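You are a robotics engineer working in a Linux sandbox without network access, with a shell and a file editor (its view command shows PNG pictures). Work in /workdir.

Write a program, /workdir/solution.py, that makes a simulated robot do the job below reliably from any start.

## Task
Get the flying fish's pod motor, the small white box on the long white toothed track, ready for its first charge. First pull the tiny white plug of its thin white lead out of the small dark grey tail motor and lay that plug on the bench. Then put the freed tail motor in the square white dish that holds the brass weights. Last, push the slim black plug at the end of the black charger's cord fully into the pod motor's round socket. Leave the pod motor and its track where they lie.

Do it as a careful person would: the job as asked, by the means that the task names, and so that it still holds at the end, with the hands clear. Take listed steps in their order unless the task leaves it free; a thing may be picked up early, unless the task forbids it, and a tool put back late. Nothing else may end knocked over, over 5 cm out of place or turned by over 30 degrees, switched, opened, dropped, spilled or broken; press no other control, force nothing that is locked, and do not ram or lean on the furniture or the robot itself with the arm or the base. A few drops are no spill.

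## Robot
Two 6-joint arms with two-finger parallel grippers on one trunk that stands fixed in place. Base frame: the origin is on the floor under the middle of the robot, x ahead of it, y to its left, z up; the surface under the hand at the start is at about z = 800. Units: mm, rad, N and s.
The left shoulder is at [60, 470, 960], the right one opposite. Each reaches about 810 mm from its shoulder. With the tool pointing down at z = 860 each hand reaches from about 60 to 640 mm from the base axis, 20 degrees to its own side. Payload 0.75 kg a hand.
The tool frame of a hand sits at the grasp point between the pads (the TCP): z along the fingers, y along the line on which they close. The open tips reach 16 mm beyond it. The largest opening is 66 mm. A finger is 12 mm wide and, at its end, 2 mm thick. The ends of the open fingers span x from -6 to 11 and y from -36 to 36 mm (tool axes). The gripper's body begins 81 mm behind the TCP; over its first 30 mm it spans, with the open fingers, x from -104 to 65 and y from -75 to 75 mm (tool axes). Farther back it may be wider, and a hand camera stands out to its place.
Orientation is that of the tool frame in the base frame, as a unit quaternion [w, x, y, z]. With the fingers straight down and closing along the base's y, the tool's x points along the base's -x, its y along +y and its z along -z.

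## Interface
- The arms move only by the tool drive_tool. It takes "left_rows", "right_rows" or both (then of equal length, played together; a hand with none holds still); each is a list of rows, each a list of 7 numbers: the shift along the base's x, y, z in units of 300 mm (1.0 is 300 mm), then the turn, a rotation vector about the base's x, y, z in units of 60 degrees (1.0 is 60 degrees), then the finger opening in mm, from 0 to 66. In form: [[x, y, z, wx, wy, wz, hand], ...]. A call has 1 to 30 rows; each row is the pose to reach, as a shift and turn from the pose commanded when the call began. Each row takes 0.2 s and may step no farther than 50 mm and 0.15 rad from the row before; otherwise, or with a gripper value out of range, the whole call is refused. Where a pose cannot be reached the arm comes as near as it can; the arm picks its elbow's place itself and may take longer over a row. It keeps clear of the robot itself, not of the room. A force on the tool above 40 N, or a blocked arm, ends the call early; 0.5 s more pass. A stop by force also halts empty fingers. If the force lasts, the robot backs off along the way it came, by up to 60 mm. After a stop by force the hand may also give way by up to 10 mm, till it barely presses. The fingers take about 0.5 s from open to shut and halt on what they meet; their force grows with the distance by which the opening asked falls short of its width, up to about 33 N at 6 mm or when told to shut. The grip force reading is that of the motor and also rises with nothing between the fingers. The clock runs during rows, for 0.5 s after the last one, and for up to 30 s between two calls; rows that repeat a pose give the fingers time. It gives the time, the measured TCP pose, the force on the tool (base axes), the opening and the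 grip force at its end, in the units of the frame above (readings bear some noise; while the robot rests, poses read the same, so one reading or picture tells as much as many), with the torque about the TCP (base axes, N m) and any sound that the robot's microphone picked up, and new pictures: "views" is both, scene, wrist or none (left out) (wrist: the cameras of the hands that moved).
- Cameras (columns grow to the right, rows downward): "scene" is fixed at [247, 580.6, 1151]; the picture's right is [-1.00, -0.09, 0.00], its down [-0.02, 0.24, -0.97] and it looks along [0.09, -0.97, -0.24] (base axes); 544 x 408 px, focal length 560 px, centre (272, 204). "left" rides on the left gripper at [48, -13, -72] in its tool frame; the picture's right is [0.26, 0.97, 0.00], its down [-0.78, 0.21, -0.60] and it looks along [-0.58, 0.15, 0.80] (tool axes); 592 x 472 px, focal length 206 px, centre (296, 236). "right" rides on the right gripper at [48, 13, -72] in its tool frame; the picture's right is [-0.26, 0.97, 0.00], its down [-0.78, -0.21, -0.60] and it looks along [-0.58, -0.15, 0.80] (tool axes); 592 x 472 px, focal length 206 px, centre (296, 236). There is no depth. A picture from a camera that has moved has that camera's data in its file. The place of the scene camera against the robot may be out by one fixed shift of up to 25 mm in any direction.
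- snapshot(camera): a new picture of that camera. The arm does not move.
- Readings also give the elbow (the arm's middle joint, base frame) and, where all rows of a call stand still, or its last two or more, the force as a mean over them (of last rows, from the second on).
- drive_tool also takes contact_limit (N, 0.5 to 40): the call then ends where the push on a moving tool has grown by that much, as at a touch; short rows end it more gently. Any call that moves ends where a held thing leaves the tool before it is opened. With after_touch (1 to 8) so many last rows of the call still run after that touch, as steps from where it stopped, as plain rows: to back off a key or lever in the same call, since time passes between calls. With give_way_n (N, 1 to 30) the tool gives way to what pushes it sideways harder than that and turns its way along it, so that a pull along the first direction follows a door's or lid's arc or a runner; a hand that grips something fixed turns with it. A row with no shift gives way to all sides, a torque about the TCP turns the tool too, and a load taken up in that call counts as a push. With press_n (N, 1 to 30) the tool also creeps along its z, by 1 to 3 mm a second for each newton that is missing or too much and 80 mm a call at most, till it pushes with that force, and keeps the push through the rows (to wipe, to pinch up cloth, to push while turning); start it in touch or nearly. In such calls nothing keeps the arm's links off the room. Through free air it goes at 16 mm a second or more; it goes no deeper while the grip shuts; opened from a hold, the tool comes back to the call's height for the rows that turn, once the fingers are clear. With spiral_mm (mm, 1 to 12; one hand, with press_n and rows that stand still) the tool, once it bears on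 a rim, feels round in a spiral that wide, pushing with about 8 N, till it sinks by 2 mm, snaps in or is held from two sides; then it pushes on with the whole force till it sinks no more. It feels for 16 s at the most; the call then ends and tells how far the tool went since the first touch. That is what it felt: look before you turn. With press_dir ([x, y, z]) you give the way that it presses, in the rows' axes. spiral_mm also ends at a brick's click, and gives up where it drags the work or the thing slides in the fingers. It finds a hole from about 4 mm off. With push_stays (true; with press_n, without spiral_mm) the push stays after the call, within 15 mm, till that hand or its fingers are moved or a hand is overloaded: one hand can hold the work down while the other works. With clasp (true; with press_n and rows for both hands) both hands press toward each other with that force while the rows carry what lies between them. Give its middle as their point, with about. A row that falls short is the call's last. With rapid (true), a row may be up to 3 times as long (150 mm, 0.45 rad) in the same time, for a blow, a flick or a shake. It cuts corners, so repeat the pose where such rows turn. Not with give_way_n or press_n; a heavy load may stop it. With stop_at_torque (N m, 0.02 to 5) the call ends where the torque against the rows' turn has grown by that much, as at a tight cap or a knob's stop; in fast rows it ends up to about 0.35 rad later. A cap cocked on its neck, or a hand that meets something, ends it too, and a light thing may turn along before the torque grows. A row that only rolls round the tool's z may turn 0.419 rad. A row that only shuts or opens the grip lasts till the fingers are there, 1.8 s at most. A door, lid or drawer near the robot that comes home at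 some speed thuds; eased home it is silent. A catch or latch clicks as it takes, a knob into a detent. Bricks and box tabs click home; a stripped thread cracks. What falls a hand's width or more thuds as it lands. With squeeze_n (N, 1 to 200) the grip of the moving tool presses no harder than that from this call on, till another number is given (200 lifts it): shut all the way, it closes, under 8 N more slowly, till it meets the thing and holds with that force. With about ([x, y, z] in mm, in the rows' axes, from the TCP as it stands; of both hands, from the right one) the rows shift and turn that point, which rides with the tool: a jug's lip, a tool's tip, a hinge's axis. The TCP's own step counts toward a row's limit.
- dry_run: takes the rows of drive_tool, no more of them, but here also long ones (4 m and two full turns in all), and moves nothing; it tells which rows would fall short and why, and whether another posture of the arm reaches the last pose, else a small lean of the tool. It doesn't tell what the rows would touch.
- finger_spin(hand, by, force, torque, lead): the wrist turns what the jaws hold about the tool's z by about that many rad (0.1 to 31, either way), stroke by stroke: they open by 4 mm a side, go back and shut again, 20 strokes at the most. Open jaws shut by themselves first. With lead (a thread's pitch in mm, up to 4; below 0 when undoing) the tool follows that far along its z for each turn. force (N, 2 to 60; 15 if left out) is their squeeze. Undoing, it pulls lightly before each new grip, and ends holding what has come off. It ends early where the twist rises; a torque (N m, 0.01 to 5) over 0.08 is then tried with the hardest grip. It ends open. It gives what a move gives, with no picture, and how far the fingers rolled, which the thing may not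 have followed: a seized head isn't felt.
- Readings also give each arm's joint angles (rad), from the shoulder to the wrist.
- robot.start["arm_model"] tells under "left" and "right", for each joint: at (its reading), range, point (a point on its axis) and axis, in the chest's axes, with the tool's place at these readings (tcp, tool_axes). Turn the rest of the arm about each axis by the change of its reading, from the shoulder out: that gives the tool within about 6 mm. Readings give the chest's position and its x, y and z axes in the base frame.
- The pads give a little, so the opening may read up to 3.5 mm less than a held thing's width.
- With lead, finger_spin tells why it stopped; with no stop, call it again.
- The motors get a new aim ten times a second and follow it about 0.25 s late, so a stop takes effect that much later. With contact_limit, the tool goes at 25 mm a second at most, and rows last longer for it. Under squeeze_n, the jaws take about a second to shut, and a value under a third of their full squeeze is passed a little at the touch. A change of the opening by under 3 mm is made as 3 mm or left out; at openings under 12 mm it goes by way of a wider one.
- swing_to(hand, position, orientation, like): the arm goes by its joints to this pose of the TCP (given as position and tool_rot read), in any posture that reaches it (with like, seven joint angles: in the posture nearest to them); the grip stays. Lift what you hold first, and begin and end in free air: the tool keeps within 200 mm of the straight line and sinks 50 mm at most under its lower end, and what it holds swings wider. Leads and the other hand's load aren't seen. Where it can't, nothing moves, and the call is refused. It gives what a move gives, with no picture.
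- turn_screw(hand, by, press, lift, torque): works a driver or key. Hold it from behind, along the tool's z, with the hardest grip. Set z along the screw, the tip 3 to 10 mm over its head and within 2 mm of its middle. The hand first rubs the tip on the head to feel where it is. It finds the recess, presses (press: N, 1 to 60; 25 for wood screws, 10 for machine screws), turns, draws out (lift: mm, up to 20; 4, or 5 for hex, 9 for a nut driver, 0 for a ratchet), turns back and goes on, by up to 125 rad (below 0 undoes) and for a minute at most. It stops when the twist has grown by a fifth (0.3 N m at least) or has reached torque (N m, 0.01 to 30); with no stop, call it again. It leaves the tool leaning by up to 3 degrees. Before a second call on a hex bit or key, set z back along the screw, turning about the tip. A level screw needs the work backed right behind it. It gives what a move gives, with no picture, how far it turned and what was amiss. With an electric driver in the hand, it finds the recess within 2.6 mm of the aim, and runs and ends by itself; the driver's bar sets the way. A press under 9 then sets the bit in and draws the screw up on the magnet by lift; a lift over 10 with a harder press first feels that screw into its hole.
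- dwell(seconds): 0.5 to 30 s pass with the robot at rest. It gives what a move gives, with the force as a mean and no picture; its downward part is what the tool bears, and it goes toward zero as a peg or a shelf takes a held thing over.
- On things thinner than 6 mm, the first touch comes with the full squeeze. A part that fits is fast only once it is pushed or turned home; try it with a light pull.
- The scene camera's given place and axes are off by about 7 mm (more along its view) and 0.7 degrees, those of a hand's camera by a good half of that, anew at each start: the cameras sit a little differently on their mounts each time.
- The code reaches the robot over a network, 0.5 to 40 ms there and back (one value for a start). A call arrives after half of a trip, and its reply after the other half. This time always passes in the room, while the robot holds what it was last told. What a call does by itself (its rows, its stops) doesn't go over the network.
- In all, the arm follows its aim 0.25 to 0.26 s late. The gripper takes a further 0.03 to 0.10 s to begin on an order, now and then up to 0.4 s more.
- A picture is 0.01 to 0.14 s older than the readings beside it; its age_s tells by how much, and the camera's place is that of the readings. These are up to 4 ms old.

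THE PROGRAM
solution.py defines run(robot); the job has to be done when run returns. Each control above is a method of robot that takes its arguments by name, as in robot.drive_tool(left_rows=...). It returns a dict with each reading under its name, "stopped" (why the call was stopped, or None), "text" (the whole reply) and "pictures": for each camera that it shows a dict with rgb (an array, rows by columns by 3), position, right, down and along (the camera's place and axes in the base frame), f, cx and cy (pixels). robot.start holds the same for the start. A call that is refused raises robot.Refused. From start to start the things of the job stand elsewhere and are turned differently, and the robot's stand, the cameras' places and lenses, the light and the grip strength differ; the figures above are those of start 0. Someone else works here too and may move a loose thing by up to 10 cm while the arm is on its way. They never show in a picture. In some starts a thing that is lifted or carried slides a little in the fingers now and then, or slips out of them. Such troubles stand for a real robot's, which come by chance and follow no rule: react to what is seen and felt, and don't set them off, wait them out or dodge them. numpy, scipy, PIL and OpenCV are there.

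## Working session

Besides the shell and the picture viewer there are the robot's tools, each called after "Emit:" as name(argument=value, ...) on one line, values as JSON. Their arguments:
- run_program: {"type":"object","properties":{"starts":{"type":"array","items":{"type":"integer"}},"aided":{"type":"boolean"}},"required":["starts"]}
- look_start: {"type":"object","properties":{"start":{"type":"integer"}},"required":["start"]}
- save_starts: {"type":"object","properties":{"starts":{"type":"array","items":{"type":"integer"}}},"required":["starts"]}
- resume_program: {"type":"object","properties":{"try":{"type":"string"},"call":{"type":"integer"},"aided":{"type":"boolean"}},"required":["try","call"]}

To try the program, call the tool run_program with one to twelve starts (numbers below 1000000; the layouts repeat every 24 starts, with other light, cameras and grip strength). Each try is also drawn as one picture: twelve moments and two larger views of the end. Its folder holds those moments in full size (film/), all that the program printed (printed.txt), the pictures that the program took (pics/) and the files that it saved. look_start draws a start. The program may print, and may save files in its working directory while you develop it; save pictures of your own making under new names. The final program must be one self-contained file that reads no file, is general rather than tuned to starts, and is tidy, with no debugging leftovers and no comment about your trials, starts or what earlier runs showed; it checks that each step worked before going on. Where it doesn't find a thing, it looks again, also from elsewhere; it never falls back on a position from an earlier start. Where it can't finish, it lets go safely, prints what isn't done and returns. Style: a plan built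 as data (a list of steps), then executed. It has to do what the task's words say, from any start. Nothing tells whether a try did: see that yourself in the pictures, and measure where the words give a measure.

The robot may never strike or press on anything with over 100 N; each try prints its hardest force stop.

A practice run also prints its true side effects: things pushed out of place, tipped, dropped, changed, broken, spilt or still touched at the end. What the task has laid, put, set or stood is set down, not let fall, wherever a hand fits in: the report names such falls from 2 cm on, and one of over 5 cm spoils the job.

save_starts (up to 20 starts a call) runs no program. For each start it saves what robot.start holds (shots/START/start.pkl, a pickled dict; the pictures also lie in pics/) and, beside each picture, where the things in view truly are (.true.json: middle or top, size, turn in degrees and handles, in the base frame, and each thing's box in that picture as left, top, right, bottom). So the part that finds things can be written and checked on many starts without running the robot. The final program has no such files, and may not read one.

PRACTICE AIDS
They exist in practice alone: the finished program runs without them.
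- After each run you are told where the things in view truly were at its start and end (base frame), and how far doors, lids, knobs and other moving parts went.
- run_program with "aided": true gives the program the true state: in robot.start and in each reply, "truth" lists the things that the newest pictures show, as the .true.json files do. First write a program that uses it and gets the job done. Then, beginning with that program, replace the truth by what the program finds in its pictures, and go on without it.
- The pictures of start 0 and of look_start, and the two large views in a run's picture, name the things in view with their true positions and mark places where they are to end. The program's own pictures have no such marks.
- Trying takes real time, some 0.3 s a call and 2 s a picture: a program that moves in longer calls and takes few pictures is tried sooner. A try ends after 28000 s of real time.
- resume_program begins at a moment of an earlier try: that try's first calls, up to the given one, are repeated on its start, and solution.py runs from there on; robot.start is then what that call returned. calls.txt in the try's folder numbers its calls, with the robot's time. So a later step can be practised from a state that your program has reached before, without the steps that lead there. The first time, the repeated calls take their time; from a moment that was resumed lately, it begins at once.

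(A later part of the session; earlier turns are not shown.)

```bash
cd /workdir && sed -n 420,900p solution.py
```

```text
    def match(self, shape, guess, doubt, thorough=True):
        """The best Match around a guess of this covariance, or None.

        A thorough search starts again along the directions that the edges leave open.
        """
        random = np.random.default_rng(0)
        draws = random.multivariate_normal(np.zeros(6), 1.5 * doubt, 40)
        starts = [guess] + self.candidates(shape, [guess, *nudged(guess, draws)], doubt)[:3]
        best = best_of(self.refine(shape, at, guess, doubt) for at in starts)
        for _ in range(2 if best and thorough else 0):
            draws = random.multivariate_normal(np.zeros(6), inv(inv(2 * doubt) + best.information / 30), 5)
            best = best_of([best, *(self.refine(shape, at, guess, doubt) for at in nudged(best.at, draws))])
        return best


class Match:
    """A shape's pose in a camera's frame, with the share of its visible edges that were found."""

    def __init__(self, at, information, found, visible, whole, surprise):
        self.at, self.information, self.surprise = at, information, surprise
        self.quality = found / max(visible, 1)
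        self.shown = visible / max(whole, 1)
        self.merit = (self.quality - 0.25) * np.sqrt(self.shown) - 0.003 * surprise


def best_of(matches):
    return max(filter(None, matches), key=lambda match: match.merit, default=None)


# ---------------------------------------------------------------- arms

JOINTS = [0, 1, 3, 4, 5, 6]
WRIST_REACH = 595.0
DEAD_BAND = np.array([3, 18, 8, 3, 5, 3]) * 1e-3


def aim(tip, heading, lean):
    """Tool poses with the fingertips at tip, the camera facing heading and the fingers slanting that way."""
    slant = pose(-np.asarray(lean)[..., None] * np.array([0, 1, 0])) @ pose((np.pi, 0, 0))
    return upright(*np.moveaxis(np.asarray(tip, float), -1, 0), heading) @ slant @ shift(*-TIP)


def tip_of(tools):
    return apply(tools, [TIP])[..., 0, :]


def camera_pose(picture):
    axes = np.transpose([picture[name] for name in ("right", "down", "along")])
    return pose(Rotation.from_matrix(axes).as_rotvec(), picture["position"])


class Arm:
    """Kinematics and readings of one arm, and the estimated errors of its joints and camera."""

    def __init__(self, side, start):
        self.side = side
        model = start["arm_model"][side]
        chest = pose(Rotation.from_matrix(np.transpose(start["chest axes"])).as_rotvec(),
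                     start["chest position"])
        self.rest = np.array(model["at"])[JOINTS]
        self.limits = np.array(model["range"])[JOINTS]
        self.points = apply(chest, model["point"])[JOINTS]
        self.axes = np.array(model["axis"])[JOINTS] @ chest[:3, :3].T
        self.axes /= norm(self.axes, axis=1)[:, None]
        self.rest_tool = chest @ pose(Rotation.from_matrix(np.transpose(model["tool_axes"])).as_rotvec(),
                                      model["tcp"])
        self.shoulder = self.points[1]
        self.wrist_length = (place(self.rest_tool) - self.points[4]) @ self.rest_tool[:3, 2]
        self.read(start)
        self.offsets = np.zeros(6)
        self.command, self.lead, self.way = self.joints, np.zeros(6), np.zeros(6)
        self.band = np.array([-DEAD_BAND, DEAD_BAND])
        self.asked_opening = min(self.opening, 66.0)
        self.mount = inv(self.reading) @ camera_pose(start["pictures"][side])
        self.mount_quality = 0.8

    def read(self, reply):
        w, x, y, z = reply[self.side + "_tool_rot"]
        self.reading = pose(Rotation.from_quat([x, y, z, w]).as_rotvec(), reply[self.side + "_position"])
        self.joints = self.inverse(self.reading, np.array(reply[self.side + "_joint angles"])[JOINTS])
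        self.opening = reply[self.side + "_grip_width"]
        self.force = np.array(reply[self.side + "_wrist_force"])

    @property
    def tool(self):
        return self.forward(self.joints + self.offsets)[0]

    @property
    def camera(self):
        return self.tool @ self.mount

    def forward(self, joints):
        """The tool's pose, and the joints' axes and points on them."""
        chain, axes, points = np.eye(4), [], []
        for index, (axis, point) in enumerate(zip(self.axes, self.points)):
            turn = pose((joints - self.rest)[..., index, None] * axis)
            turn[..., :3, 3] = point - turn[..., :3, :3] @ point
            chain = chain @ turn
            axes.append(chain[..., :3, :3] @ axis)
            points.append(chain[..., :3, :3] @ point + place(chain))
        return chain @ self.rest_tool, np.stack(axes, -2), np.stack(points, -2)

    def rates(self, at):
        """The twist, in its own frame, of a pose that rides on the tool, per turn of each joint."""
        _, axes, points = self.forward(self.joints + self.offsets)
        return np.hstack([axes @ at[:3, :3], np.cross(axes, place(at) - points) @ at[:3, :3]]).T

    def inverse(self, tools, joints):
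        """The joint angles near the given ones that bring the tool nearest to these poses."""
        for _ in range(25):
            there, axes, points = self.forward(joints)
            miss = np.concatenate([200 * turn_of(tools @ inv(there)), place(tools) - place(there)], -1)
            rates = np.concatenate([200 * axes, np.cross(axes, place(there)[..., None, :] - points)], -1)
            normal = rates @ np.swapaxes(rates, -1, -2) + 50 * np.eye(6)
            step = np.linalg.solve(normal, rates @ miss[..., None])[..., 0]
            joints = joints + step / np.maximum(1, np.abs(step).max(-1, keepdims=True) / 0.4)
            if np.abs(step).max() < 1e-5:
                break
        return joints

    def wrist(self, tools):
        """The wrist's centre as seen from the shoulder."""
        return place(tools) - self.wrist_length * tools[..., :3, 2] - self.shoulder

    def bearing(self, tools):
        wrist = self.wrist(tools)
        return np.arctan2(wrist[..., 1], wrist[..., 0])

    def roll(self, tools):
        """The hand's yaw against the arm's plane; the last joint keeps it from passing a half turn."""
        return wrap(np.arctan2(-tools[..., 0, 1], tools[..., 1, 1]) - self.bearing(tools))

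    def posture(self, tools):
        """Joint angles for these poses, with the elbow up and the wrist bent down."""
        seed = np.zeros(tools.shape[:-2] + (6,)) + (0, 0.5, 1.4, 0, 1.0, 0)
        for joint, angle in ((0, self.bearing), (5, self.roll)):
            seed[..., joint] = self.rest[joint] + np.sign(self.axes[joint, 2]) * (
                angle(tools) - angle(self.rest_tool))
        return self.inverse(tools, seed)

    def path(self, goal, step):
        """Tool poses on a straight way to the goal, turning the way that the last joint allows."""
        start = self.tool
        spin = self.roll(goal) - self.roll(start) + wrap(self.bearing(goal) - self.bearing(start))
        rest = turn_of(pose(-spin * UP) @ goal @ inv(start))
        way = tip_of(goal) - tip_of(start)
        count = int(np.ceil(max(norm(way) / step, (abs(spin) + norm(rest)) / 0.09, 1)))
        share = np.arange(1, count + 1)[:, None] / count
        turned = pose(share * spin * UP) @ pose(share * rest) @ pose(turn_of(start))
        tools = pose(at=tip_of(start) + share * way) @ turned @ shift(*-TIP)
        wrist = self.wrist(tools)
        reach = norm(wrist, axis=1)
        limit = np.clip(max(reach[0], reach[-1]) + 1, WRIST_REACH - 25, WRIST_REACH)
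        tools[:, :2, 3] -= wrist[:, :2] * np.maximum(1 - limit / reach, 0)[:, None]
        return tools

    def miss(self, goal):
        """How far the fingertips are from those of a pose; height counts less."""
        return norm((tip_of(goal) - tip_of(self.tool)) * (1, 1, 0.6))

    def one_row(self, command, target):
        """The joint command that comes as near to the target as one row can."""
        start, end = self.forward(np.array([command, target]))[0]
        size = max(norm(place(end) - place(start)) / 45, norm(turn_of(end @ inv(start))) / 0.11, 1)
        return command + (target - command) / size

    def update_lead(self):
        """Notes how the command leads the joints; starts afresh if the arm has taken another posture."""
        if np.abs(self.command - self.joints).max() > 0.2:
            self.command, self.band = self.joints, np.array([-DEAD_BAND, DEAD_BAND])
        self.lead = self.command - self.joints

    def strain(self):
        """How far the command lies from the fingertips, beyond what the joints' dead bands explain."""
        asked, free = tip_of(self.forward(self.joints + [self.lead, np.clip(self.lead, *self.band)])[0])
        return norm(asked - free)

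    def relax(self):
        """Drops, from the next rows on, what the command asks beyond the joints' dead bands."""
        self.lead = np.clip(self.lead, *self.band)

    def rows(self, tools):
        """Rows through these poses, and the last joint command.

        Each joint's command leads it by its dead band, the way it turns, or by as much as it did before.
        """
        low, high = self.band.mean(0) + 0.8 * (self.band - self.band.mean(0))
        joints, lead, commands = self.joints, self.lead, [self.command]
        self.way, play = np.zeros(6), np.zeros(6)
        for tool in tools:
            step = self.inverse(tool, joints + self.offsets) - self.offsets - joints
            joints, play = joints + step, np.clip(play + step / 0.0012, -1, 1)
            self.way = np.where(np.abs(play) == 1, play, self.way)
            lead = np.select([play == 1, play == -1], [np.maximum(lead, high), np.minimum(lead, low)], lead)
            commands.append(self.one_row(commands[-1], joints + lead))
        before, *aims = self.forward(np.array(commands))[0]
        return [[*(place(at) - place(before)) / 300, *turn_of(at @ inv(before)) / (60 * DEG),
                 self.asked_opening] for at in aims], commands[-1]

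    def review(self, moved):
        """Learns the edges of the dead bands from how far the joints trail their command in free air."""
        far = np.abs(moved) > 0.05
        for edge, way in enumerate((-1, 1)):
            slid = (self.way == way) & (way * moved > 0.004)
            error = slid * (self.lead - self.band[edge])
            self.band += far * error
            self.band[edge] += ~far * error / 2
            width = np.clip(self.band[1] - self.band[0], 1.4 * DEAD_BAND, 3 * DEAD_BAND)
            self.band[1 - edge] = self.band[edge] - way * width
        self.band += far * (self.lead - np.clip(self.lead, *self.band))


# ---------------------------------------------------------------- what is known

JOINT_PLAY = np.diag((np.array([0.3, 0.3, 0.4, 0.7, 0.7, 0.7]) * DEG) ** 2)
ALL_YAWS = np.arange(0, 360, 8) * DEG
MODEL_ERROR = spread(0.3, 0.3)


def on_surface(turn, slide):
    """Covariance of a thing that stands on a surface."""
    return spread((0.3, 0.3, turn), (slide, slide, 0.3))


# How a thing may rest: its pose over its spot on the bench, the covariance of that, and by how much
# better a match has to be before it is believed.
Stance = collections.namedtuple("Stance", "at doubt handicap")
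STANDING = [Stance(np.eye(4), on_surface(5, 5), 0.0)]
LEANING = [Stance(pose(np.array(turn) * DEG, 11 * UP), spread((8, 8, 5), (5, 5, 9)), 0.033)
           for turn in ((20, 0, 0), (-20, 0, 0), (0, 25, 0), (0, -25, 0))]


class Thing:
    """A thing's shape and its pose: in the base frame, or in the tool frame of the arm that holds it.

    Its qualities are those that a match needs to follow it, to find it, and to be sure of the find.
    """

    def __init__(self, name, form, width, qualities, rate=lambda view, match: match.quality):
        self.name, self.form, self.width, self.rate = name, form, width, rate
        self.quality_to_track, self.quality_to_find, self.sure_quality = qualities
        self.local = self.holder = self.taken_from = self.lost_at = None
        self.best_find = self.quality_to_find

    @property
    def shape(self):
        return (HELD_SHAPES if self.holder else SHAPES)[self.form]

    def accepts(self, match):
        return (bool(match) and match.quality > self.quality_to_track
                and match.shown > 0.2 and match.surprise < 45)

    def doubtful(self):
        return self.best_find < self.sure_quality

    def forget(self):
        if self.local is not None:
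            self.lost_at = place(self.at)[:2]
        self.local = self.holder = None
        self.best_find = self.quality_to_find

    @property
    def at(self):
        return self.holder.tool @ self.local if self.holder else self.local

    def parts(self):
        return [apply(self.at, points) for points in self.shape.parts]


class World:
    """Kalman filter over the arms' joint offsets and the things' poses."""

    def __init__(self, arms, things):
        self.arms, self.things = arms, things
        self.slot = {owner: slice(6 * index, 6 * index + 6) for index, owner in enumerate(arms + things)}
        self.covariance = np.eye(6 * len(self.slot)) * (2.2 * DEG) ** 2

    def loosen(self, owner, covariance):
        self.covariance[self.slot[owner], self.slot[owner]] += covariance

    def unsettle(self):
        """Allows for all having shifted a little, as after a bump."""
        for arm in self.arms:
            self.loosen(arm, JOINT_PLAY)
        for thing in self.things:
            self.loosen(thing, on_surface(5, 5))

    def assume(self, thing, at, covariance, holder=None):
        """Starts afresh with a thing at this pose in the base frame."""
        thing.holder, thing.local = holder, inv(holder.tool) @ at if holder else at
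        self.covariance[self.slot[thing]] = self.covariance[:, self.slot[thing]] = 0
        self.loosen(thing, covariance)

    def expect(self, arm, thing):
        """A thing's pose in an arm's camera, its dependence on the state, and its covariance."""
        rates = np.zeros((6, len(self.covariance)))
        rates[:, self.slot[thing]] = np.eye(6)
        rates[:, self.slot[arm]] = -arm.rates(thing.at)
        if thing.holder:
            rates[:, self.slot[thing.holder]] += thing.holder.rates(thing.at)
        return inv(arm.camera) @ thing.at, rates, rates @ self.covariance @ rates.T + MODEL_ERROR

    def learn(self, arm, thing, match):
        guess, rates, doubt = self.expect(arm, thing)
        gain = self.covariance @ rates.T @ inv(doubt)
        change = gain @ twist_of(inv(guess) @ match.at)
        self.covariance -= gain @ (doubt - inv(inv(doubt) + match.information)) @ gain.T
        self.covariance = (self.covariance + self.covariance.T) / 2
        for other in self.arms:
            other.offsets = other.offsets + change[self.slot[other]]
        for other in self.known():
            other.local = nudged(other.local, change[self.slot[other]])

    def known(self):
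        return [thing for thing in self.things if thing.local is not None]

    def prepare(self, view, arm, thing=None):
        """Marks what the hands and the other held things hide from this arm's camera."""
        parts = [apply(other.tool, points) for other in self.arms for points in hand_parts(other.opening)
                 if other is not arm or points[:, 0].max() < 40]
        parts += [points for other in self.known() if other.holder and other is not thing
                  for points in other.parts()]
        view.cover([apply(inv(arm.camera), points) for points in parts])

    def track(self, view, arm, thing, thorough):
        """Matches a thing near where it is expected."""
        self.prepare(view, arm, thing)
        guess, _, doubt = self.expect(arm, thing)
        return view.match(thing.shape, guess, doubt, thorough)

    def in_sight(self, view, arm, thing):
        """Whether enough of a thing should show, from near and steep enough, for a safe match."""
        self.prepare(view, arm, thing)
        sight = place(arm.camera) - place(thing.at)
        return (norm(sight) < min(420, 2 * sight[2])
                and view.share_shown(thing.shape, inv(arm.camera) @ thing.at) > 0.6)

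    def search(self, view, arm, thing, region, stance):
        """Matches of a thing that rests in this stance anywhere in a region (x range, y range)."""
        self.prepare(view, arm, thing)
        eye = inv(arm.camera)
        tile = np.clip(0.3 * (place(arm.camera)[2] - BENCH), 30, 90)
        x, y, yaw = grid(*(np.arange(low, high, tile) + tile / 2 for low, high in region), ALL_YAWS)
        trials = eye @ upright(x, y, BENCH, yaw) @ stance.at
        inside = np.all(np.abs(view.project(place(trials)) - view.centre) < view.centre + 20, 1)
        trials = trials[inside & (norm(place(trials), axis=1) < 450)]
        spots = []
        for at in view.candidates(thing.shape, trials, on_surface(0, tile / 5))[:80]:
            near = [spot for spot in spots if norm(place(spot[0]) - place(at)) < thing.width + 8]
            if near:
                near[0].append(at)
            else:
                spots.append([at])
        rough = [best_of(view.refine(thing.shape, at, *self.resting(arm, thing, at, stance))
                         for at in spot[:5]) for spot in spots[:6]]
        rough = sorted((match for match in rough if match and match.quality > 0.6 * thing.quality_to_find),
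                       key=lambda match: -match.merit)
        return [view.match(thing.shape, *self.resting(arm, thing, at, stance))
                for match in rough[:4] for at in (match.at, thing.shape.reversed(match.at))]

    def resting(self, arm, thing, at, stance):
        """Guess and covariance for a thing seen at a rough pose, given only its stance on the bench."""
        found, centred = arm.camera @ at, stance.at @ shift(*thing.shape.middle)
        eye, middle = place(arm.camera), apply(found, [thing.shape.middle])[0]
        middle = eye + (middle - eye) * (BENCH + place(centred)[2] - eye[2]) / (middle - eye)[2]
        found = upright(*middle, yaw_of(found)) @ shift(*-place(centred)) @ stance.at
        rates = arm.rates(found)
        doubt = rates @ self.covariance[self.slot[arm], self.slot[arm]] @ rates.T + stance.doubt
        return inv(arm.camera) @ found, doubt

    def adopt(self, arm, thing, match, stance):
        """Takes over a match of a thing whose place was not known."""
        self.assume(thing, level(arm.camera @ match.at, BENCH) @ stance.at, stance.doubt + on_surface(30, 50))
        self.learn(arm, thing, match)


def match_fingers(view, arm):
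    """Matches the outline of the open fingers, which shows where the camera really sits."""
    fingers = Shape([(points, DARK) for points in pair(FINGER_END, arm.opening)], step=0.7, creases=False,
                    keep=lambda x, y, z: z > (-15 if x > 0 else -29))
    view.cover([])
    sight = (TIP - place(arm.mount)) / norm(TIP - place(arm.mount))
    return best_of(view.match(fingers, inv(arm.mount) @ pose(at=distance * sight), spread(0.3, 3.0), False)
                   for distance in range(-15, 16, 5))


def rate_plug(view, match):
    """A match's quality, less a penalty unless its barrel is much brighter than its body."""
    def brightness(start, end):
        x, y = grid((-0.7, 0, 0.7), np.linspace(start, end, 8))
        return sample(view.grey, view.project(apply(match.at, np.c_[x, y, np.full(len(x), PLUG_RADIUS)])))

    barrel, body = brightness(PLUG_SHOULDER + 2, PLUG_TIP - 1), brightness(-14, PLUG_SHOULDER - 2)
    return match.quality - 0.14 * (np.percentile(barrel, 75) < 2.3 * np.median(body))


def find_weights(view, dish_at):
    """Where weights stand in the dish's frame: brass up their near side, and none round their foot."""
    warmth = (view.rgb[..., 0] - view.rgb[..., 2]) / (3 * view.grey + 30)
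    x, y = grid(*[np.arange(-40, 40.1, 1)] * 2)
    eye = place(inv(dish_at))
    frames = dish_at @ upright(x, y, DISH_FLOOR, np.arctan2(eye[1] - y, eye[0] - x))

    def warmth_at(radius, angles, heights):
        angle, z = grid(np.array(angles) * DEG, heights)
        points = np.c_[radius * np.cos(angle), radius * np.sin(angle), z]
        return sample(warmth, view.project(apply(frames, points)))

    side = warmth_at(WEIGHT_RADIUS - 0.7, (-70, -35, 0, 35, 70), (4, 8, 12))
    around = warmth_at(WEIGHT_RADIUS + 1.5, (-90, -45, 0, 45, 90), [0])
    plain = np.median(side)
    side, around = (np.clip((values - plain - 0.02) / 0.1, 0, 1).mean(1) for values in (side, around))
    score, centres, weights = side - around, np.c_[x, y], []
    while score.max() > 0.5:
        distance = norm(centres - centres[score.argmax()], axis=1)
        weights.append(centres[(distance < 4) & (score > 0.85 * score.max())].mean(0))
        score[distance < 2 * WEIGHT_RADIUS] = 0
    return weights

# ---------------------------------------------------------------- choosing grips and places

def edge_points(parts, step):
    return Shape([(points, PLAIN) for points in parts], step).point


def hand_points(opening):
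    return np.vstack([edge_points(hand_parts(opening), 30), edge_points(pair(FINGER_END, opening), 8)])


def block(at, xs, ys, top):
    """An obstacle: an upright prism over a rectangle in the frame at."""
    return inv(at @ shift(np.mean(xs), np.mean(ys))), np.array([np.ptp(xs) / 2, np.ptp(ys) / 2, top])


def clearance(poses, points, obstacles):
    """For each pose, the least distance of these points of it from the obstacles."""
    least = np.full(poses.shape[:-2], 100.0)
    for frame, size in obstacles:
        there = apply(frame @ poses, points)
        there[..., :2] = np.abs(there[..., :2])
        least = np.minimum(least, norm(np.maximum(there - size, 0), axis=-1).min(-1))
    return least


def ease(arm, tools, opening, obstacles, room=12.0):
    """How well an arm takes these poses: 1 is with comfort, 0 is at one of its limits."""
    result = np.minimum((WRIST_REACH - norm(arm.wrist(tools), axis=-1)) / 30, 1)
    near = result > 0
    if near.any():
        tools = tools[near]
        joints = arm.posture(tools) - arm.offsets
        to_limit = np.minimum(joints - arm.limits[:, 0], arm.limits[:, 1] - joints).min(-1)
        body_height = apply(tools, np.vstack(HAND_BODY))[..., 2].min(-1) - BENCH
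        free = clearance(tools, hand_points(opening), obstacles)
        result[near] = np.min([result[near], (to_limit - 0.05) / 0.2, (joints[:, 4] - 0.15) / 0.25,
                               (body_height - 30) / 15, free / room - 0.1], 0)
    return result


def motor_grip(side, lean):
    """The tool in the motor's frame, across the gearbox; side 1 is from the end with the lead."""
    return aim((0, 0, 16.5), side * np.pi / 2, lean)


MOTOR_OPENING = 40
HOLDING_GRIP = motor_grip(-1, 32 * DEG)
LEAD_PLUG_GRIP = aim((0, -41.2, 12), np.pi / 2, 32 * DEG)
LEAD_PLUG_WIDTH, PULL_LENGTH = 6.5, 35.0
WEIGHT_OPENING, WEIGHT_SHIFT = 24, 35.0
POD_GRIP = aim((-0.3, 12.5, 25), -np.pi / 2, 33 * DEG)
PLUG_GRIP = aim((0, 1.0, 4.9), np.pi / 2, 32 * DEG)


def best_carry(arms, start, goals, worth, obstacles, room=12.0):
    """The best way to carry the motor to one of the goals: (score, arm, grip, goal)."""
    options = []
    for arm, side, lean in itertools.product(arms, (1, -1), (24, 30, 36)):
        grip = motor_grip(side, lean * DEG)
        first = ease(arm, (start @ grip)[None], MOTOR_OPENING, obstacles)[0]
        if first > 0:
```

View /workdir/v/end_a.png

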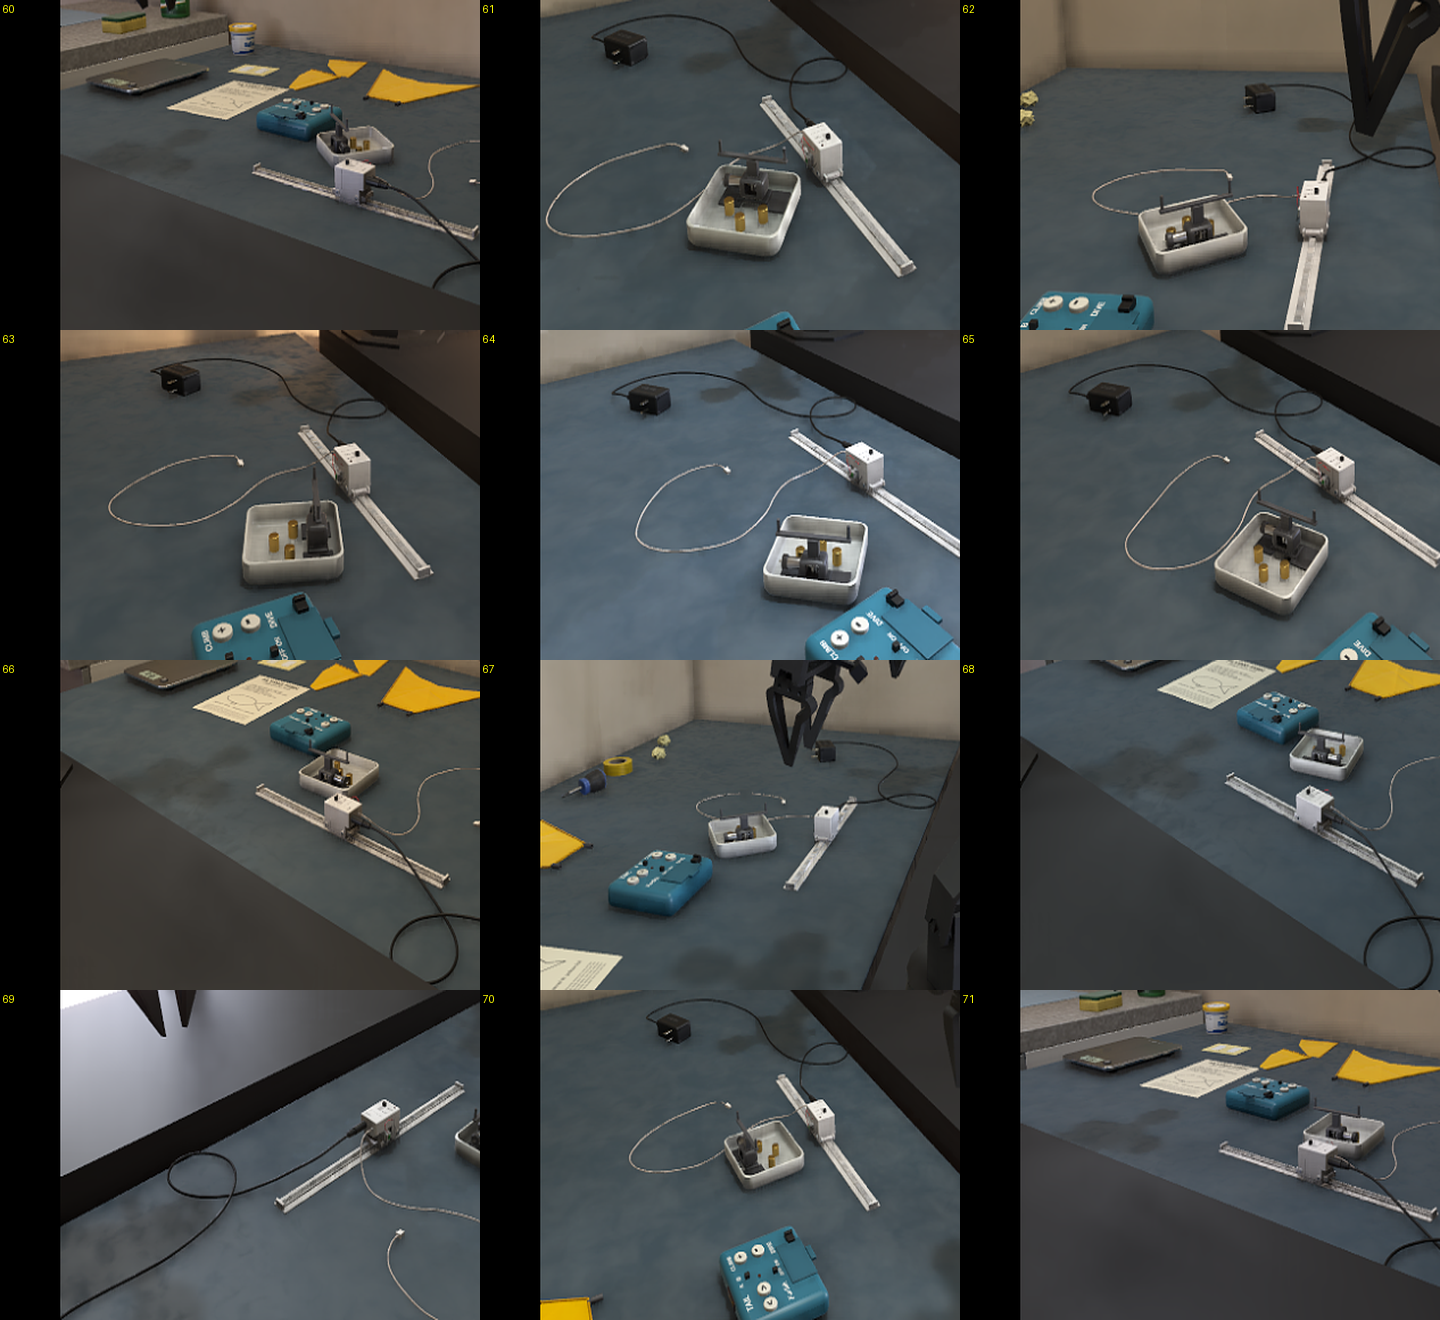

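View /workdir/v/end_b.png

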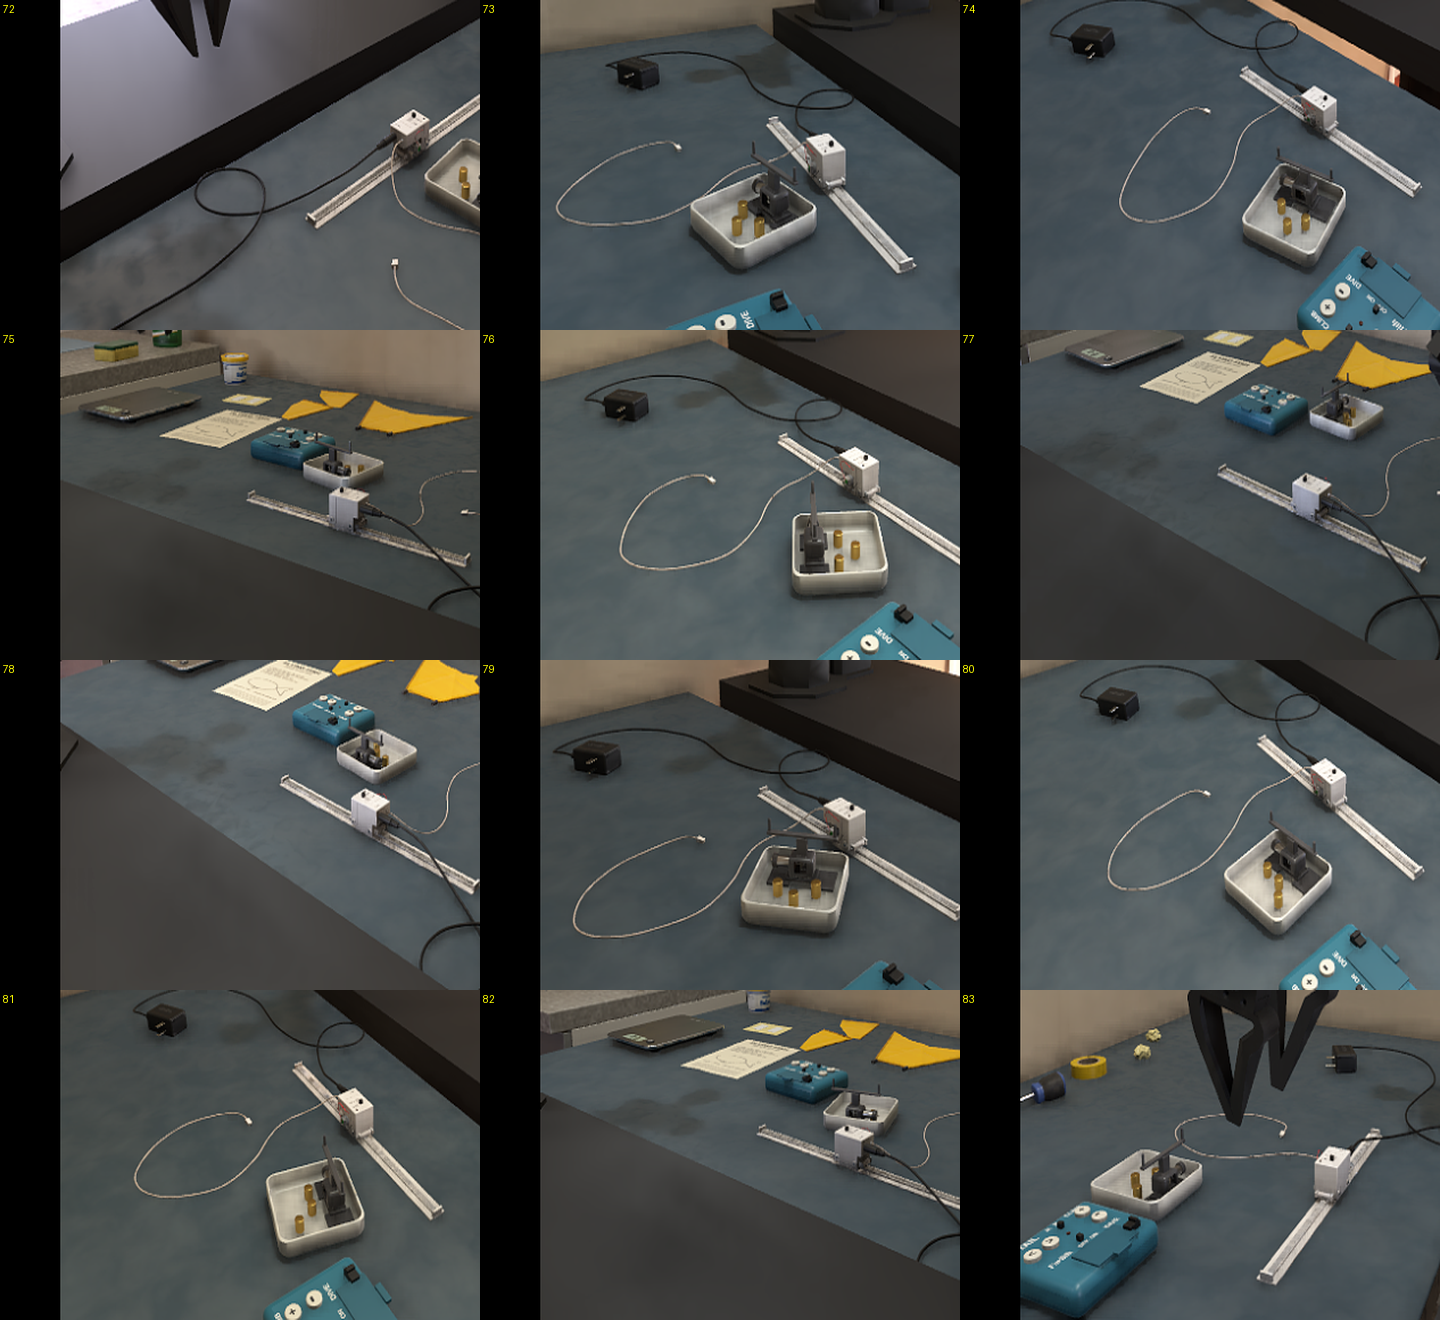

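```bash
cd /workdir && sed -n 900,1270p solution.py
```

```text
        if first > 0:
            score = np.minimum(first, ease(arm, goals @ grip, GEARBOX_WIDTH + 6, obstacles, room))
            turn = np.abs(arm.roll(goals @ grip) - arm.roll(start @ grip))
            score = np.where(turn < 2.2, np.minimum(score, worth), -1)
            index = np.argmax(score - 0.03 * turn)
            options.append((score[index] - 0.03 * turn[index] - 0.002 * lean, arm, grip, goals[index]))
    return max(options, key=lambda option: option[0], default=(-1, None, None, None))


def spots_around(start):
    x, y, yaw = grid(np.arange(-135, 136, 15), np.arange(-135, 136, 15), np.arange(-60, 61, 15) * DEG)
    return upright(x + place(start)[0], y + place(start)[1], BENCH, yaw + yaw_of(start))


def freedom(spots, obstacles):
    """How free, up to 1, places on the bench are for the motor and for its plug when that is pulled."""
    outline = edge_points([box(about(16), (-85, 42), (0, 1))], 12)
    return np.minimum(clearance(spots, outline, obstacles) / 20 - 0.1, 1)


def gap_to_motor(spots, weights):
    """The distance between the motor's foot and weights."""
    beyond = np.abs(apply(inv(spots), np.insert(weights, 2, 0, axis=-1))[..., :2]) - MOTOR_FOOT
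    return norm(np.maximum(beyond, 0), axis=-1) - WEIGHT_RADIUS


def room_in_dish(spots, weights):
    """The motor's least distance from the walls and the weights; all is in the dish's frame."""
    corners = apply(spots, box(about(MOTOR_FOOT[0]), about(MOTOR_FOOT[1]), [0]))[..., :2]
    to_walls = 8 - norm(np.maximum(np.abs(corners) - (DISH_INSIDE - 8), 0), axis=-1)
    return np.hstack([to_walls, gap_to_motor(spots, np.reshape(weights, (-1, 2)))]).min(1)


def wall_spots(across, along):
    """Poses for the motor along each wall of the dish, both ways round."""
    wall, way = (angles[:, None] for angles in grid(np.arange(4) * np.pi / 2, [0, np.pi]))
    return upright(0, 0, 0, wall) @ upright(across, along, DISH_FLOOR, way)


def berths(weights):
    """The roomiest pose for the motor along each wall, with the room it leaves."""
    across, along = grid(np.arange(15, 28, 0.5), np.arange(-3, 3.1, 1))
    spots = wall_spots(across, along)
    rooms = np.array([room_in_dish(row, weights) for row in spots])
    best = np.arange(len(spots)), np.argmax(rooms - 0.02 * np.abs(along), axis=1)
    return spots[best], rooms[best]


def new_place_for(weight, others, berth):
    """A place near by in the dish, with a free way to it, where a weight is clear of berth and walls."""
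    places = np.transpose(grid(*[np.arange(-30, 30.1, 2)] * 2))
    ways = weight + np.linspace(0.3, 1, 6)[:, None, None] * (places - weight)
    room = np.min([gap_to_motor(berth, places) - 2, DISH_INSIDE - np.abs(places).max(1) - 13,
                   *(norm(ways - other, axis=-1).min(0) - 18 for other in others)], 0)
    way = norm(places - weight, axis=1)
    return places[np.argmax(np.where(way <= WEIGHT_SHIFT, np.minimum(room, 7) - 0.1 * way, -np.inf))]


def best_grip(arms, grips, frames, opening, obstacles, room=12.0):
    """The arm and the grip, of those listed in the order of preference, that suit all these frames."""
    scores = np.array([np.min([ease(arm, at @ grips, opening, obstacles, room) for at in frames], 0)
                       for arm in arms])
    turns = np.array([np.abs(arm.roll(frames[0] @ grips) - arm.roll(arm.tool)) for arm in arms])
    scores *= 1 - 0.2 * np.linspace(0, 1, len(grips)) - 0.04 * turns
    arm, grip = np.unravel_index(scores.argmax(), scores.shape)
    return scores.max(), arms[arm], grips[grip]


def all_round(tip, leans):
    lean, heading = grid(np.array(leans) * DEG, np.arange(0, 360, 15) * DEG)
    return aim(tip, heading, lean)


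# ---------------------------------------------------------------- moving and looking

TRAVEL_HEIGHT = BENCH + 95
WORK_AREA = ((230, 680), (-420, 260))
SLIP = spread((3, 0.7, 0.7), (0.3, 2, 2))


def lookout(x, y):
    """A pose from which the camera overlooks the bench around (x, y)."""
    return aim((x - 25, y, BENCH + 185), np.pi, -15 * DEG)


class Worker:
    """Moves the arms and keeps the world up to date."""

    def __init__(self, robot):
        self.robot = robot
        self.left, self.right = self.arms = [Arm(side, robot.start) for side in ("left", "right")]
        self.pod = Thing("pod motor", "pod", 30, (0.6, 0.66, 0.7))
        self.dish = Thing("dish", "dish", 100, (0.43, 0.52, 0.6))
        self.motor = Thing("tail motor", "plugged motor", GEARBOX_WIDTH, (0.4, 0.48, 0.54))
        self.plug = Thing("charger plug", "plug", 2 * PLUG_RADIUS, (0.38, 0.52, 0.62), rate_plug)
        self.world = World(self.arms, [self.pod, self.dish, self.motor, self.plug])
        self.weights = []
        self.view = None
        self.sounds = ""

    def held_by(self, arm):
        return next((thing for thing in self.world.known() if thing.holder is arm), None)

    def take_in(self, reply, commands):
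        """Updates the arms from a reply and makes sure that the hands still have what they held."""
        self.sounds += str(reply.get("heard") or "")
        for arm in self.arms:
            before = arm.joints
            arm.read(reply)
            if arm in commands:
                arm.command = arm.joints if reply["stopped"] else commands[arm]
            arm.update_lead()
            share = min(1, norm(arm.joints - before) / 0.5)
            self.world.loosen(arm, share * JOINT_PLAY)
            if self.held_by(arm):
                self.world.loosen(self.held_by(arm), share * SLIP)
        for thing in self.world.known():
            if thing.holder and thing.holder.opening < thing.width - 5:
                thing.forget()
                raise Trouble(f"the {thing.name} has slipped out of the fingers")
        return reply

    def drive(self, paths, touching=False):
        """Plays tool paths, {arm: poses}, together."""
        length = max(map(len, paths.values()))
        for first in range(0, length, 28):
            indices = [*range(first, min(first + 28, length))]
            indices.append(indices[-1])
            rows, commands, before = {}, {}, {arm: arm.joints for arm in paths}
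            for arm, path in paths.items():
                rows[arm.side + "_rows"], commands[arm] = arm.rows(path[np.minimum(indices, len(path) - 1)])
            reply = self.take_in(self.robot.drive_tool(views="none", **rows), commands)
            if reply["stopped"]:
                raise Stopped(f"a move was stopped: {reply['stopped']}")
            for arm in () if touching else paths:
                arm.review(arm.joints - before[arm])

    def ease_off(self, *arms):
        """Lets hands that touch something stop pushing on it."""
        for arm in arms:
            arm.relax()
        self.drive({arm: arm.tool[None] for arm in arms}, touching=True)

    def move(self, arm, goal, step=30.0, within=4.0):
        """Goes straight to a pose and trims the place until the readings are within this distance."""
        try:
            self.drive({arm: arm.path(goal, step)})
        except Stopped:
            # At full stretch the joints' friction alone reads as a large force.
            if norm(arm.wrist(arm.tool)) < WRIST_REACH - 40:
                raise
        for _ in range(6):
            if arm.miss(goal) < within:
                return
            before = arm.tool
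            self.drive({arm: arm.path(goal, min(step, 8.0))})
            if arm.strain() > 9 and arm.miss(before) < 1.5:
                self.ease_off(arm)
                raise Blocked(f"something is in the way of the {arm.side} hand")
        if arm.miss(goal) > 30:
            raise Trouble(f"the {arm.side} arm does not follow")

    def travel(self, arm, goal, height=TRAVEL_HEIGHT, within=8.0):
        """Goes to a pose by way of a safe height for the fingertips."""
        if norm(arm.wrist(goal)) > WRIST_REACH + 10:
            raise Trouble(f"the place is out of the {arm.side} arm's reach")
        for end in (arm.tool, goal):
            rise = height - tip_of(end)[2]
            if rise > 3:
                self.move(arm, shift(z=rise) @ end, 25, within)
        self.move(arm, goal, 25, within)

    def stay(self, arm, rows, views="none"):
        still = {arm.side + "_rows": [[0.0] * 6 + [arm.asked_opening]] * rows}
        return self.take_in(self.robot.drive_tool(views=views, **still), {arm: arm.command})

    def set_fingers(self, arm, opening):
        arm.asked_opening = float(np.clip(opening, 0, 66))
        if self.stay(arm, 3)["stopped"]:
            self.stay(arm, 3)

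    def park(self, *arms):
        for arm in arms:
            goal = lookout(320, 0.6 * arm.shoulder[1])
            if norm(place(goal) - place(arm.tool)) > 25:
                self.travel(arm, goal, within=15.0)

    def make_way_for(self, arm):
        self.park(*(other for other in self.arms if other is not arm))

    def look(self, arm, *wanted):
        """Takes a picture and learns from the things in it; gives the wanted ones that it missed."""
        self.view = View(self.stay(arm, 1, "wrist")["pictures"][arm.side])
        if arm.mount_quality < 0.9 and arm.opening > 60:
            fingers = match_fingers(self.view, arm)
            if fingers and fingers.quality > arm.mount_quality:
                arm.mount, arm.mount_quality = inv(fingers.at), fingers.quality
        missed = list(wanted)
        for thing in [*wanted, *(thing for thing in self.world.known() if thing not in wanted)]:
            self.world.loosen(thing, spread((0, 0, 0.3), (0.3, 0.3, 0)))
            if thing in wanted or self.world.in_sight(self.view, arm, thing):
                match = self.world.track(self.view, arm, thing, thing in wanted)
                if thing.accepts(match) and (thing in wanted or match.surprise < 20):
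                    self.world.learn(arm, thing, match)
                    missed = [other for other in missed if other is not thing]
        return missed

    def see(self, arm, *things):
        """Finds these things again, if need be in a second picture and a little farther off."""
        missed = self.look(arm, *things)
        if not missed:
            return
        for thing in missed:
            self.world.loosen(thing, 4 * SLIP if thing.holder else on_surface(6, 6))
        missed = self.look(arm, *missed)
        if missed:
            raise Lost(missed[0])

    def discover(self, arm, thing):
        """Searches the arm's last picture for a thing; a better match replaces an earlier find.

        Near where it was lost, it may also lean on something.
        """
        searches = [(WORK_AREA, stance) for stance in STANDING]
        if thing.lost_at is not None:
            searches += [(thing.lost_at[:, None] + about(80), stance) for stance in LEANING]
        best, others = None, self.obstacles(thing)
        for region, stance in searches:
            if not thing.doubtful():
                break
            for match in filter(thing.accepts, self.world.search(self.view, arm, thing, region, stance)):
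                quality = thing.rate(self.view, match) - (1 - match.shown) / 2 - stance.handicap
                free = clearance(arm.camera @ match.at, [thing.shape.middle + 10 * UP], others) > 0
                if free and quality > thing.best_find:
                    best, thing.best_find = (match, stance), quality
        if best:
            self.world.adopt(arm, thing, *best)

    def inspect(self, thing):
        """Looks at a thing from near by and at a slant, clear of the fingers; gives the arm that looks."""
        views = all_round((0, 0, 10), (42, -27)) @ shift(-15, 0, -120)
        _, arm, view = best_grip(self.arms, views, [shift(*place(thing.at))], 66, [])
        self.make_way_for(arm)
        arm.asked_opening = 66.0
        self.travel(arm, shift(*place(thing.at)) @ view, within=15.0)
        self.see(arm, thing)
        return arm

    def servo(self, arm, things, goal, within, step=6.0):
        """Looks and moves until the fingertips are at goal(), a pose worked out from these things."""
        for _ in range(7):
            self.see(arm, *things)
            if arm.miss(goal()) < within and norm(turn_of(inv(arm.tool) @ goal())) < 2.5 * DEG:
                return
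            self.move(arm, goal(), step, 0.75 * within)
        raise Trouble(f"the {arm.side} hand does not get to its place")

    def obstacles(self, *left_out, weights=None):
        walls = ((46, 50), (-50, -46))
        blocks = {self.pod: [((-16, 25), about(28), 45), (about(11), about(175), 8)],
                  self.motor: [(about(16), about(42), 57)],
                  self.plug: [(about(5), about(21), 9)],
                  self.dish: [*[(wall, about(50), DISH_RIM) for wall in walls],
                              *[(about(50), wall, DISH_RIM) for wall in walls],
                              *[((x - 5, x + 5), (y - 5, y + 5), DISH_FLOOR + WEIGHT_HEIGHT)
                                for x, y in (self.weights if weights is None else weights)]]}
        return [block(thing.at, *size) for thing in self.world.known() if thing not in left_out
                for size in blocks.get(thing, [])]

    def reach(self, arm, thing, grip, opening, from_above=False):
        """Brings the open fingers to a tool pose given in a thing's frame."""
        def short_by(distance):
            return thing.at @ (shift(z=distance) @ grip if from_above else grip @ shift(z=-distance))

        arm.asked_opening = opening
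        self.travel(arm, short_by(45))
        self.servo(arm, [thing], lambda: short_by(45), 5.0, 12.0)
        self.move(arm, short_by(16), 8.0)
        self.servo(arm, [thing], lambda: short_by(16), 3.0, 3.0)
        try:
            self.move(arm, short_by(0), 4.0, 1.2)
            self.servo(arm, [thing], lambda: short_by(0), 1.6, 3.0)
        except Blocked:
            self.see(arm, thing)
            if arm.miss(short_by(0)) > 3.5:
                raise

    def check_grip(self, arm, width, what):
        if not width - 4 <= arm.opening <= width + 2.5:
            raise Trouble(f"the {arm.side} fingers stand at {arm.opening} mm on the {what}")

    def pinch(self, arm, width, what):
        self.set_fingers(arm, 0)
        self.check_grip(arm, width, what)

    def grasp(self, arm, thing):
        """Shuts the fingers on a thing, which centres and squares it between them."""
        thing.taken_from = thing.at
        self.pinch(arm, thing.width, thing.name)
        local = inv(arm.tool) @ thing.at
        across = local[:3, 0] * np.sign(local[1, 0])
        local = pose(np.cross(across, (0, 1, 0)), TIP) @ shift(*-TIP) @ local
        local[1, 3] -= apply(local, [thing.shape.parts[0].mean(0)])[0, 1]
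        self.world.assume(thing, arm.tool @ local, spread(1.5, 1.0), arm)

    def carry(self, thing, goal, lift):
        """Carries a held thing, in short moves and as low as the things on the way allow, to above a pose."""
        arm = thing.holder
        over = shift(z=lift) @ goal @ inv(thing.local)
        way, height = arm.path(over, 10) @ thing.local, place(goal)[2] + lift
        way[:, 2, 3] = 0
        while clearance(shift(z=height) @ way, thing.shape.point[::5], self.obstacles(thing)).min() < 11:
            height += 2
        self.move(arm, shift(z=max(0, height - place(thing.at)[2])) @ arm.tool, 12.0)
        for at in way[3:-3:6]:
            self.move(arm, shift(z=height) @ at @ inv(thing.local), 25.0, 6.0)
        self.travel(arm, over, height + tip_of(over)[2] - place(goal)[2] - lift, 4.0)

    def lower(self, arm, touch):
        """Goes down by steps, through the pose of the expected touch, until the hand rests on something."""
        first = max(-2, tip_of(touch)[2] - tip_of(arm.tool)[2] + 1.5)
        for depth in first + np.arange(0, 18, 2.5):
            step, before = shift(z=-depth) @ touch, tip_of(arm.tool)[2]
            arm.relax()
            self.drive({arm: arm.path(step, 3.0)}, touching=True)
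            if tip_of(arm.tool)[2] > max(tip_of(step)[2] + 4.5, before - 1.2):
                self.ease_off(arm)
                return
        raise Trouble(f"the {arm.side} hand finds nothing under it")

    def touch_bench(self, arm):
        self.lower(arm, shift(z=BENCH + 3 - tip_of(arm.tool)[2]) @ arm.tool)

    def set_down(self, thing, goal, opening):
        """Lowers a held thing onto the surface at a pose and lets go of it there."""
        arm = thing.holder
        self.lower(arm, goal @ inv(thing.local))
        if place(thing.at)[2] > place(goal)[2] + 9:
            raise Trouble(f"the {thing.name} does not get down to its place")
        self.world.assume(thing, level(thing.at, place(goal)[2]), spread((1.5, 1.5, 3), (2, 2, 1)))
        self.back_off(arm, opening)

    def back_off(self, arm, opening):
        """Opens the fingers, lifts them out and draws them back."""
        self.set_fingers(arm, opening)
        self.move(arm, shift(z=25) @ arm.tool, 6.0, 8.0)
        self.move(arm, arm.tool @ shift(z=-35), 12.0, 12.0)


# ---------------------------------------------------------------- the steps of the job

LOOKOUTS = [((470, 70), (490, -170)), ((350, 50), (360, -230)), ((540, 130), (450, -300)),
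            ((380, 0), (300, -330))]
ENOUGH_ROOM = 2.3
SEATED_DEPTH = PLUG_TIP - PLUG_SHOULDER
SEAT = shift(*SOCKET) @ shift(y=-PLUG_SHOULDER, z=-PLUG_RADIUS)
FIRM_PUSH = 30.0  # N, as read: about half of it is the joints' friction
TRIES = 6


def in_socket(offset):
    return offset[1] > 0.7 and norm(offset[::2]) < 2


class Job(Worker):
    unplugged = pushed = connected = False
    surveys = 0

    def survey(self):
        """Looks over the bench with both hands, from new places each time, for what is not known."""
        wanted = [thing for thing in self.world.things if thing.local is None]
```

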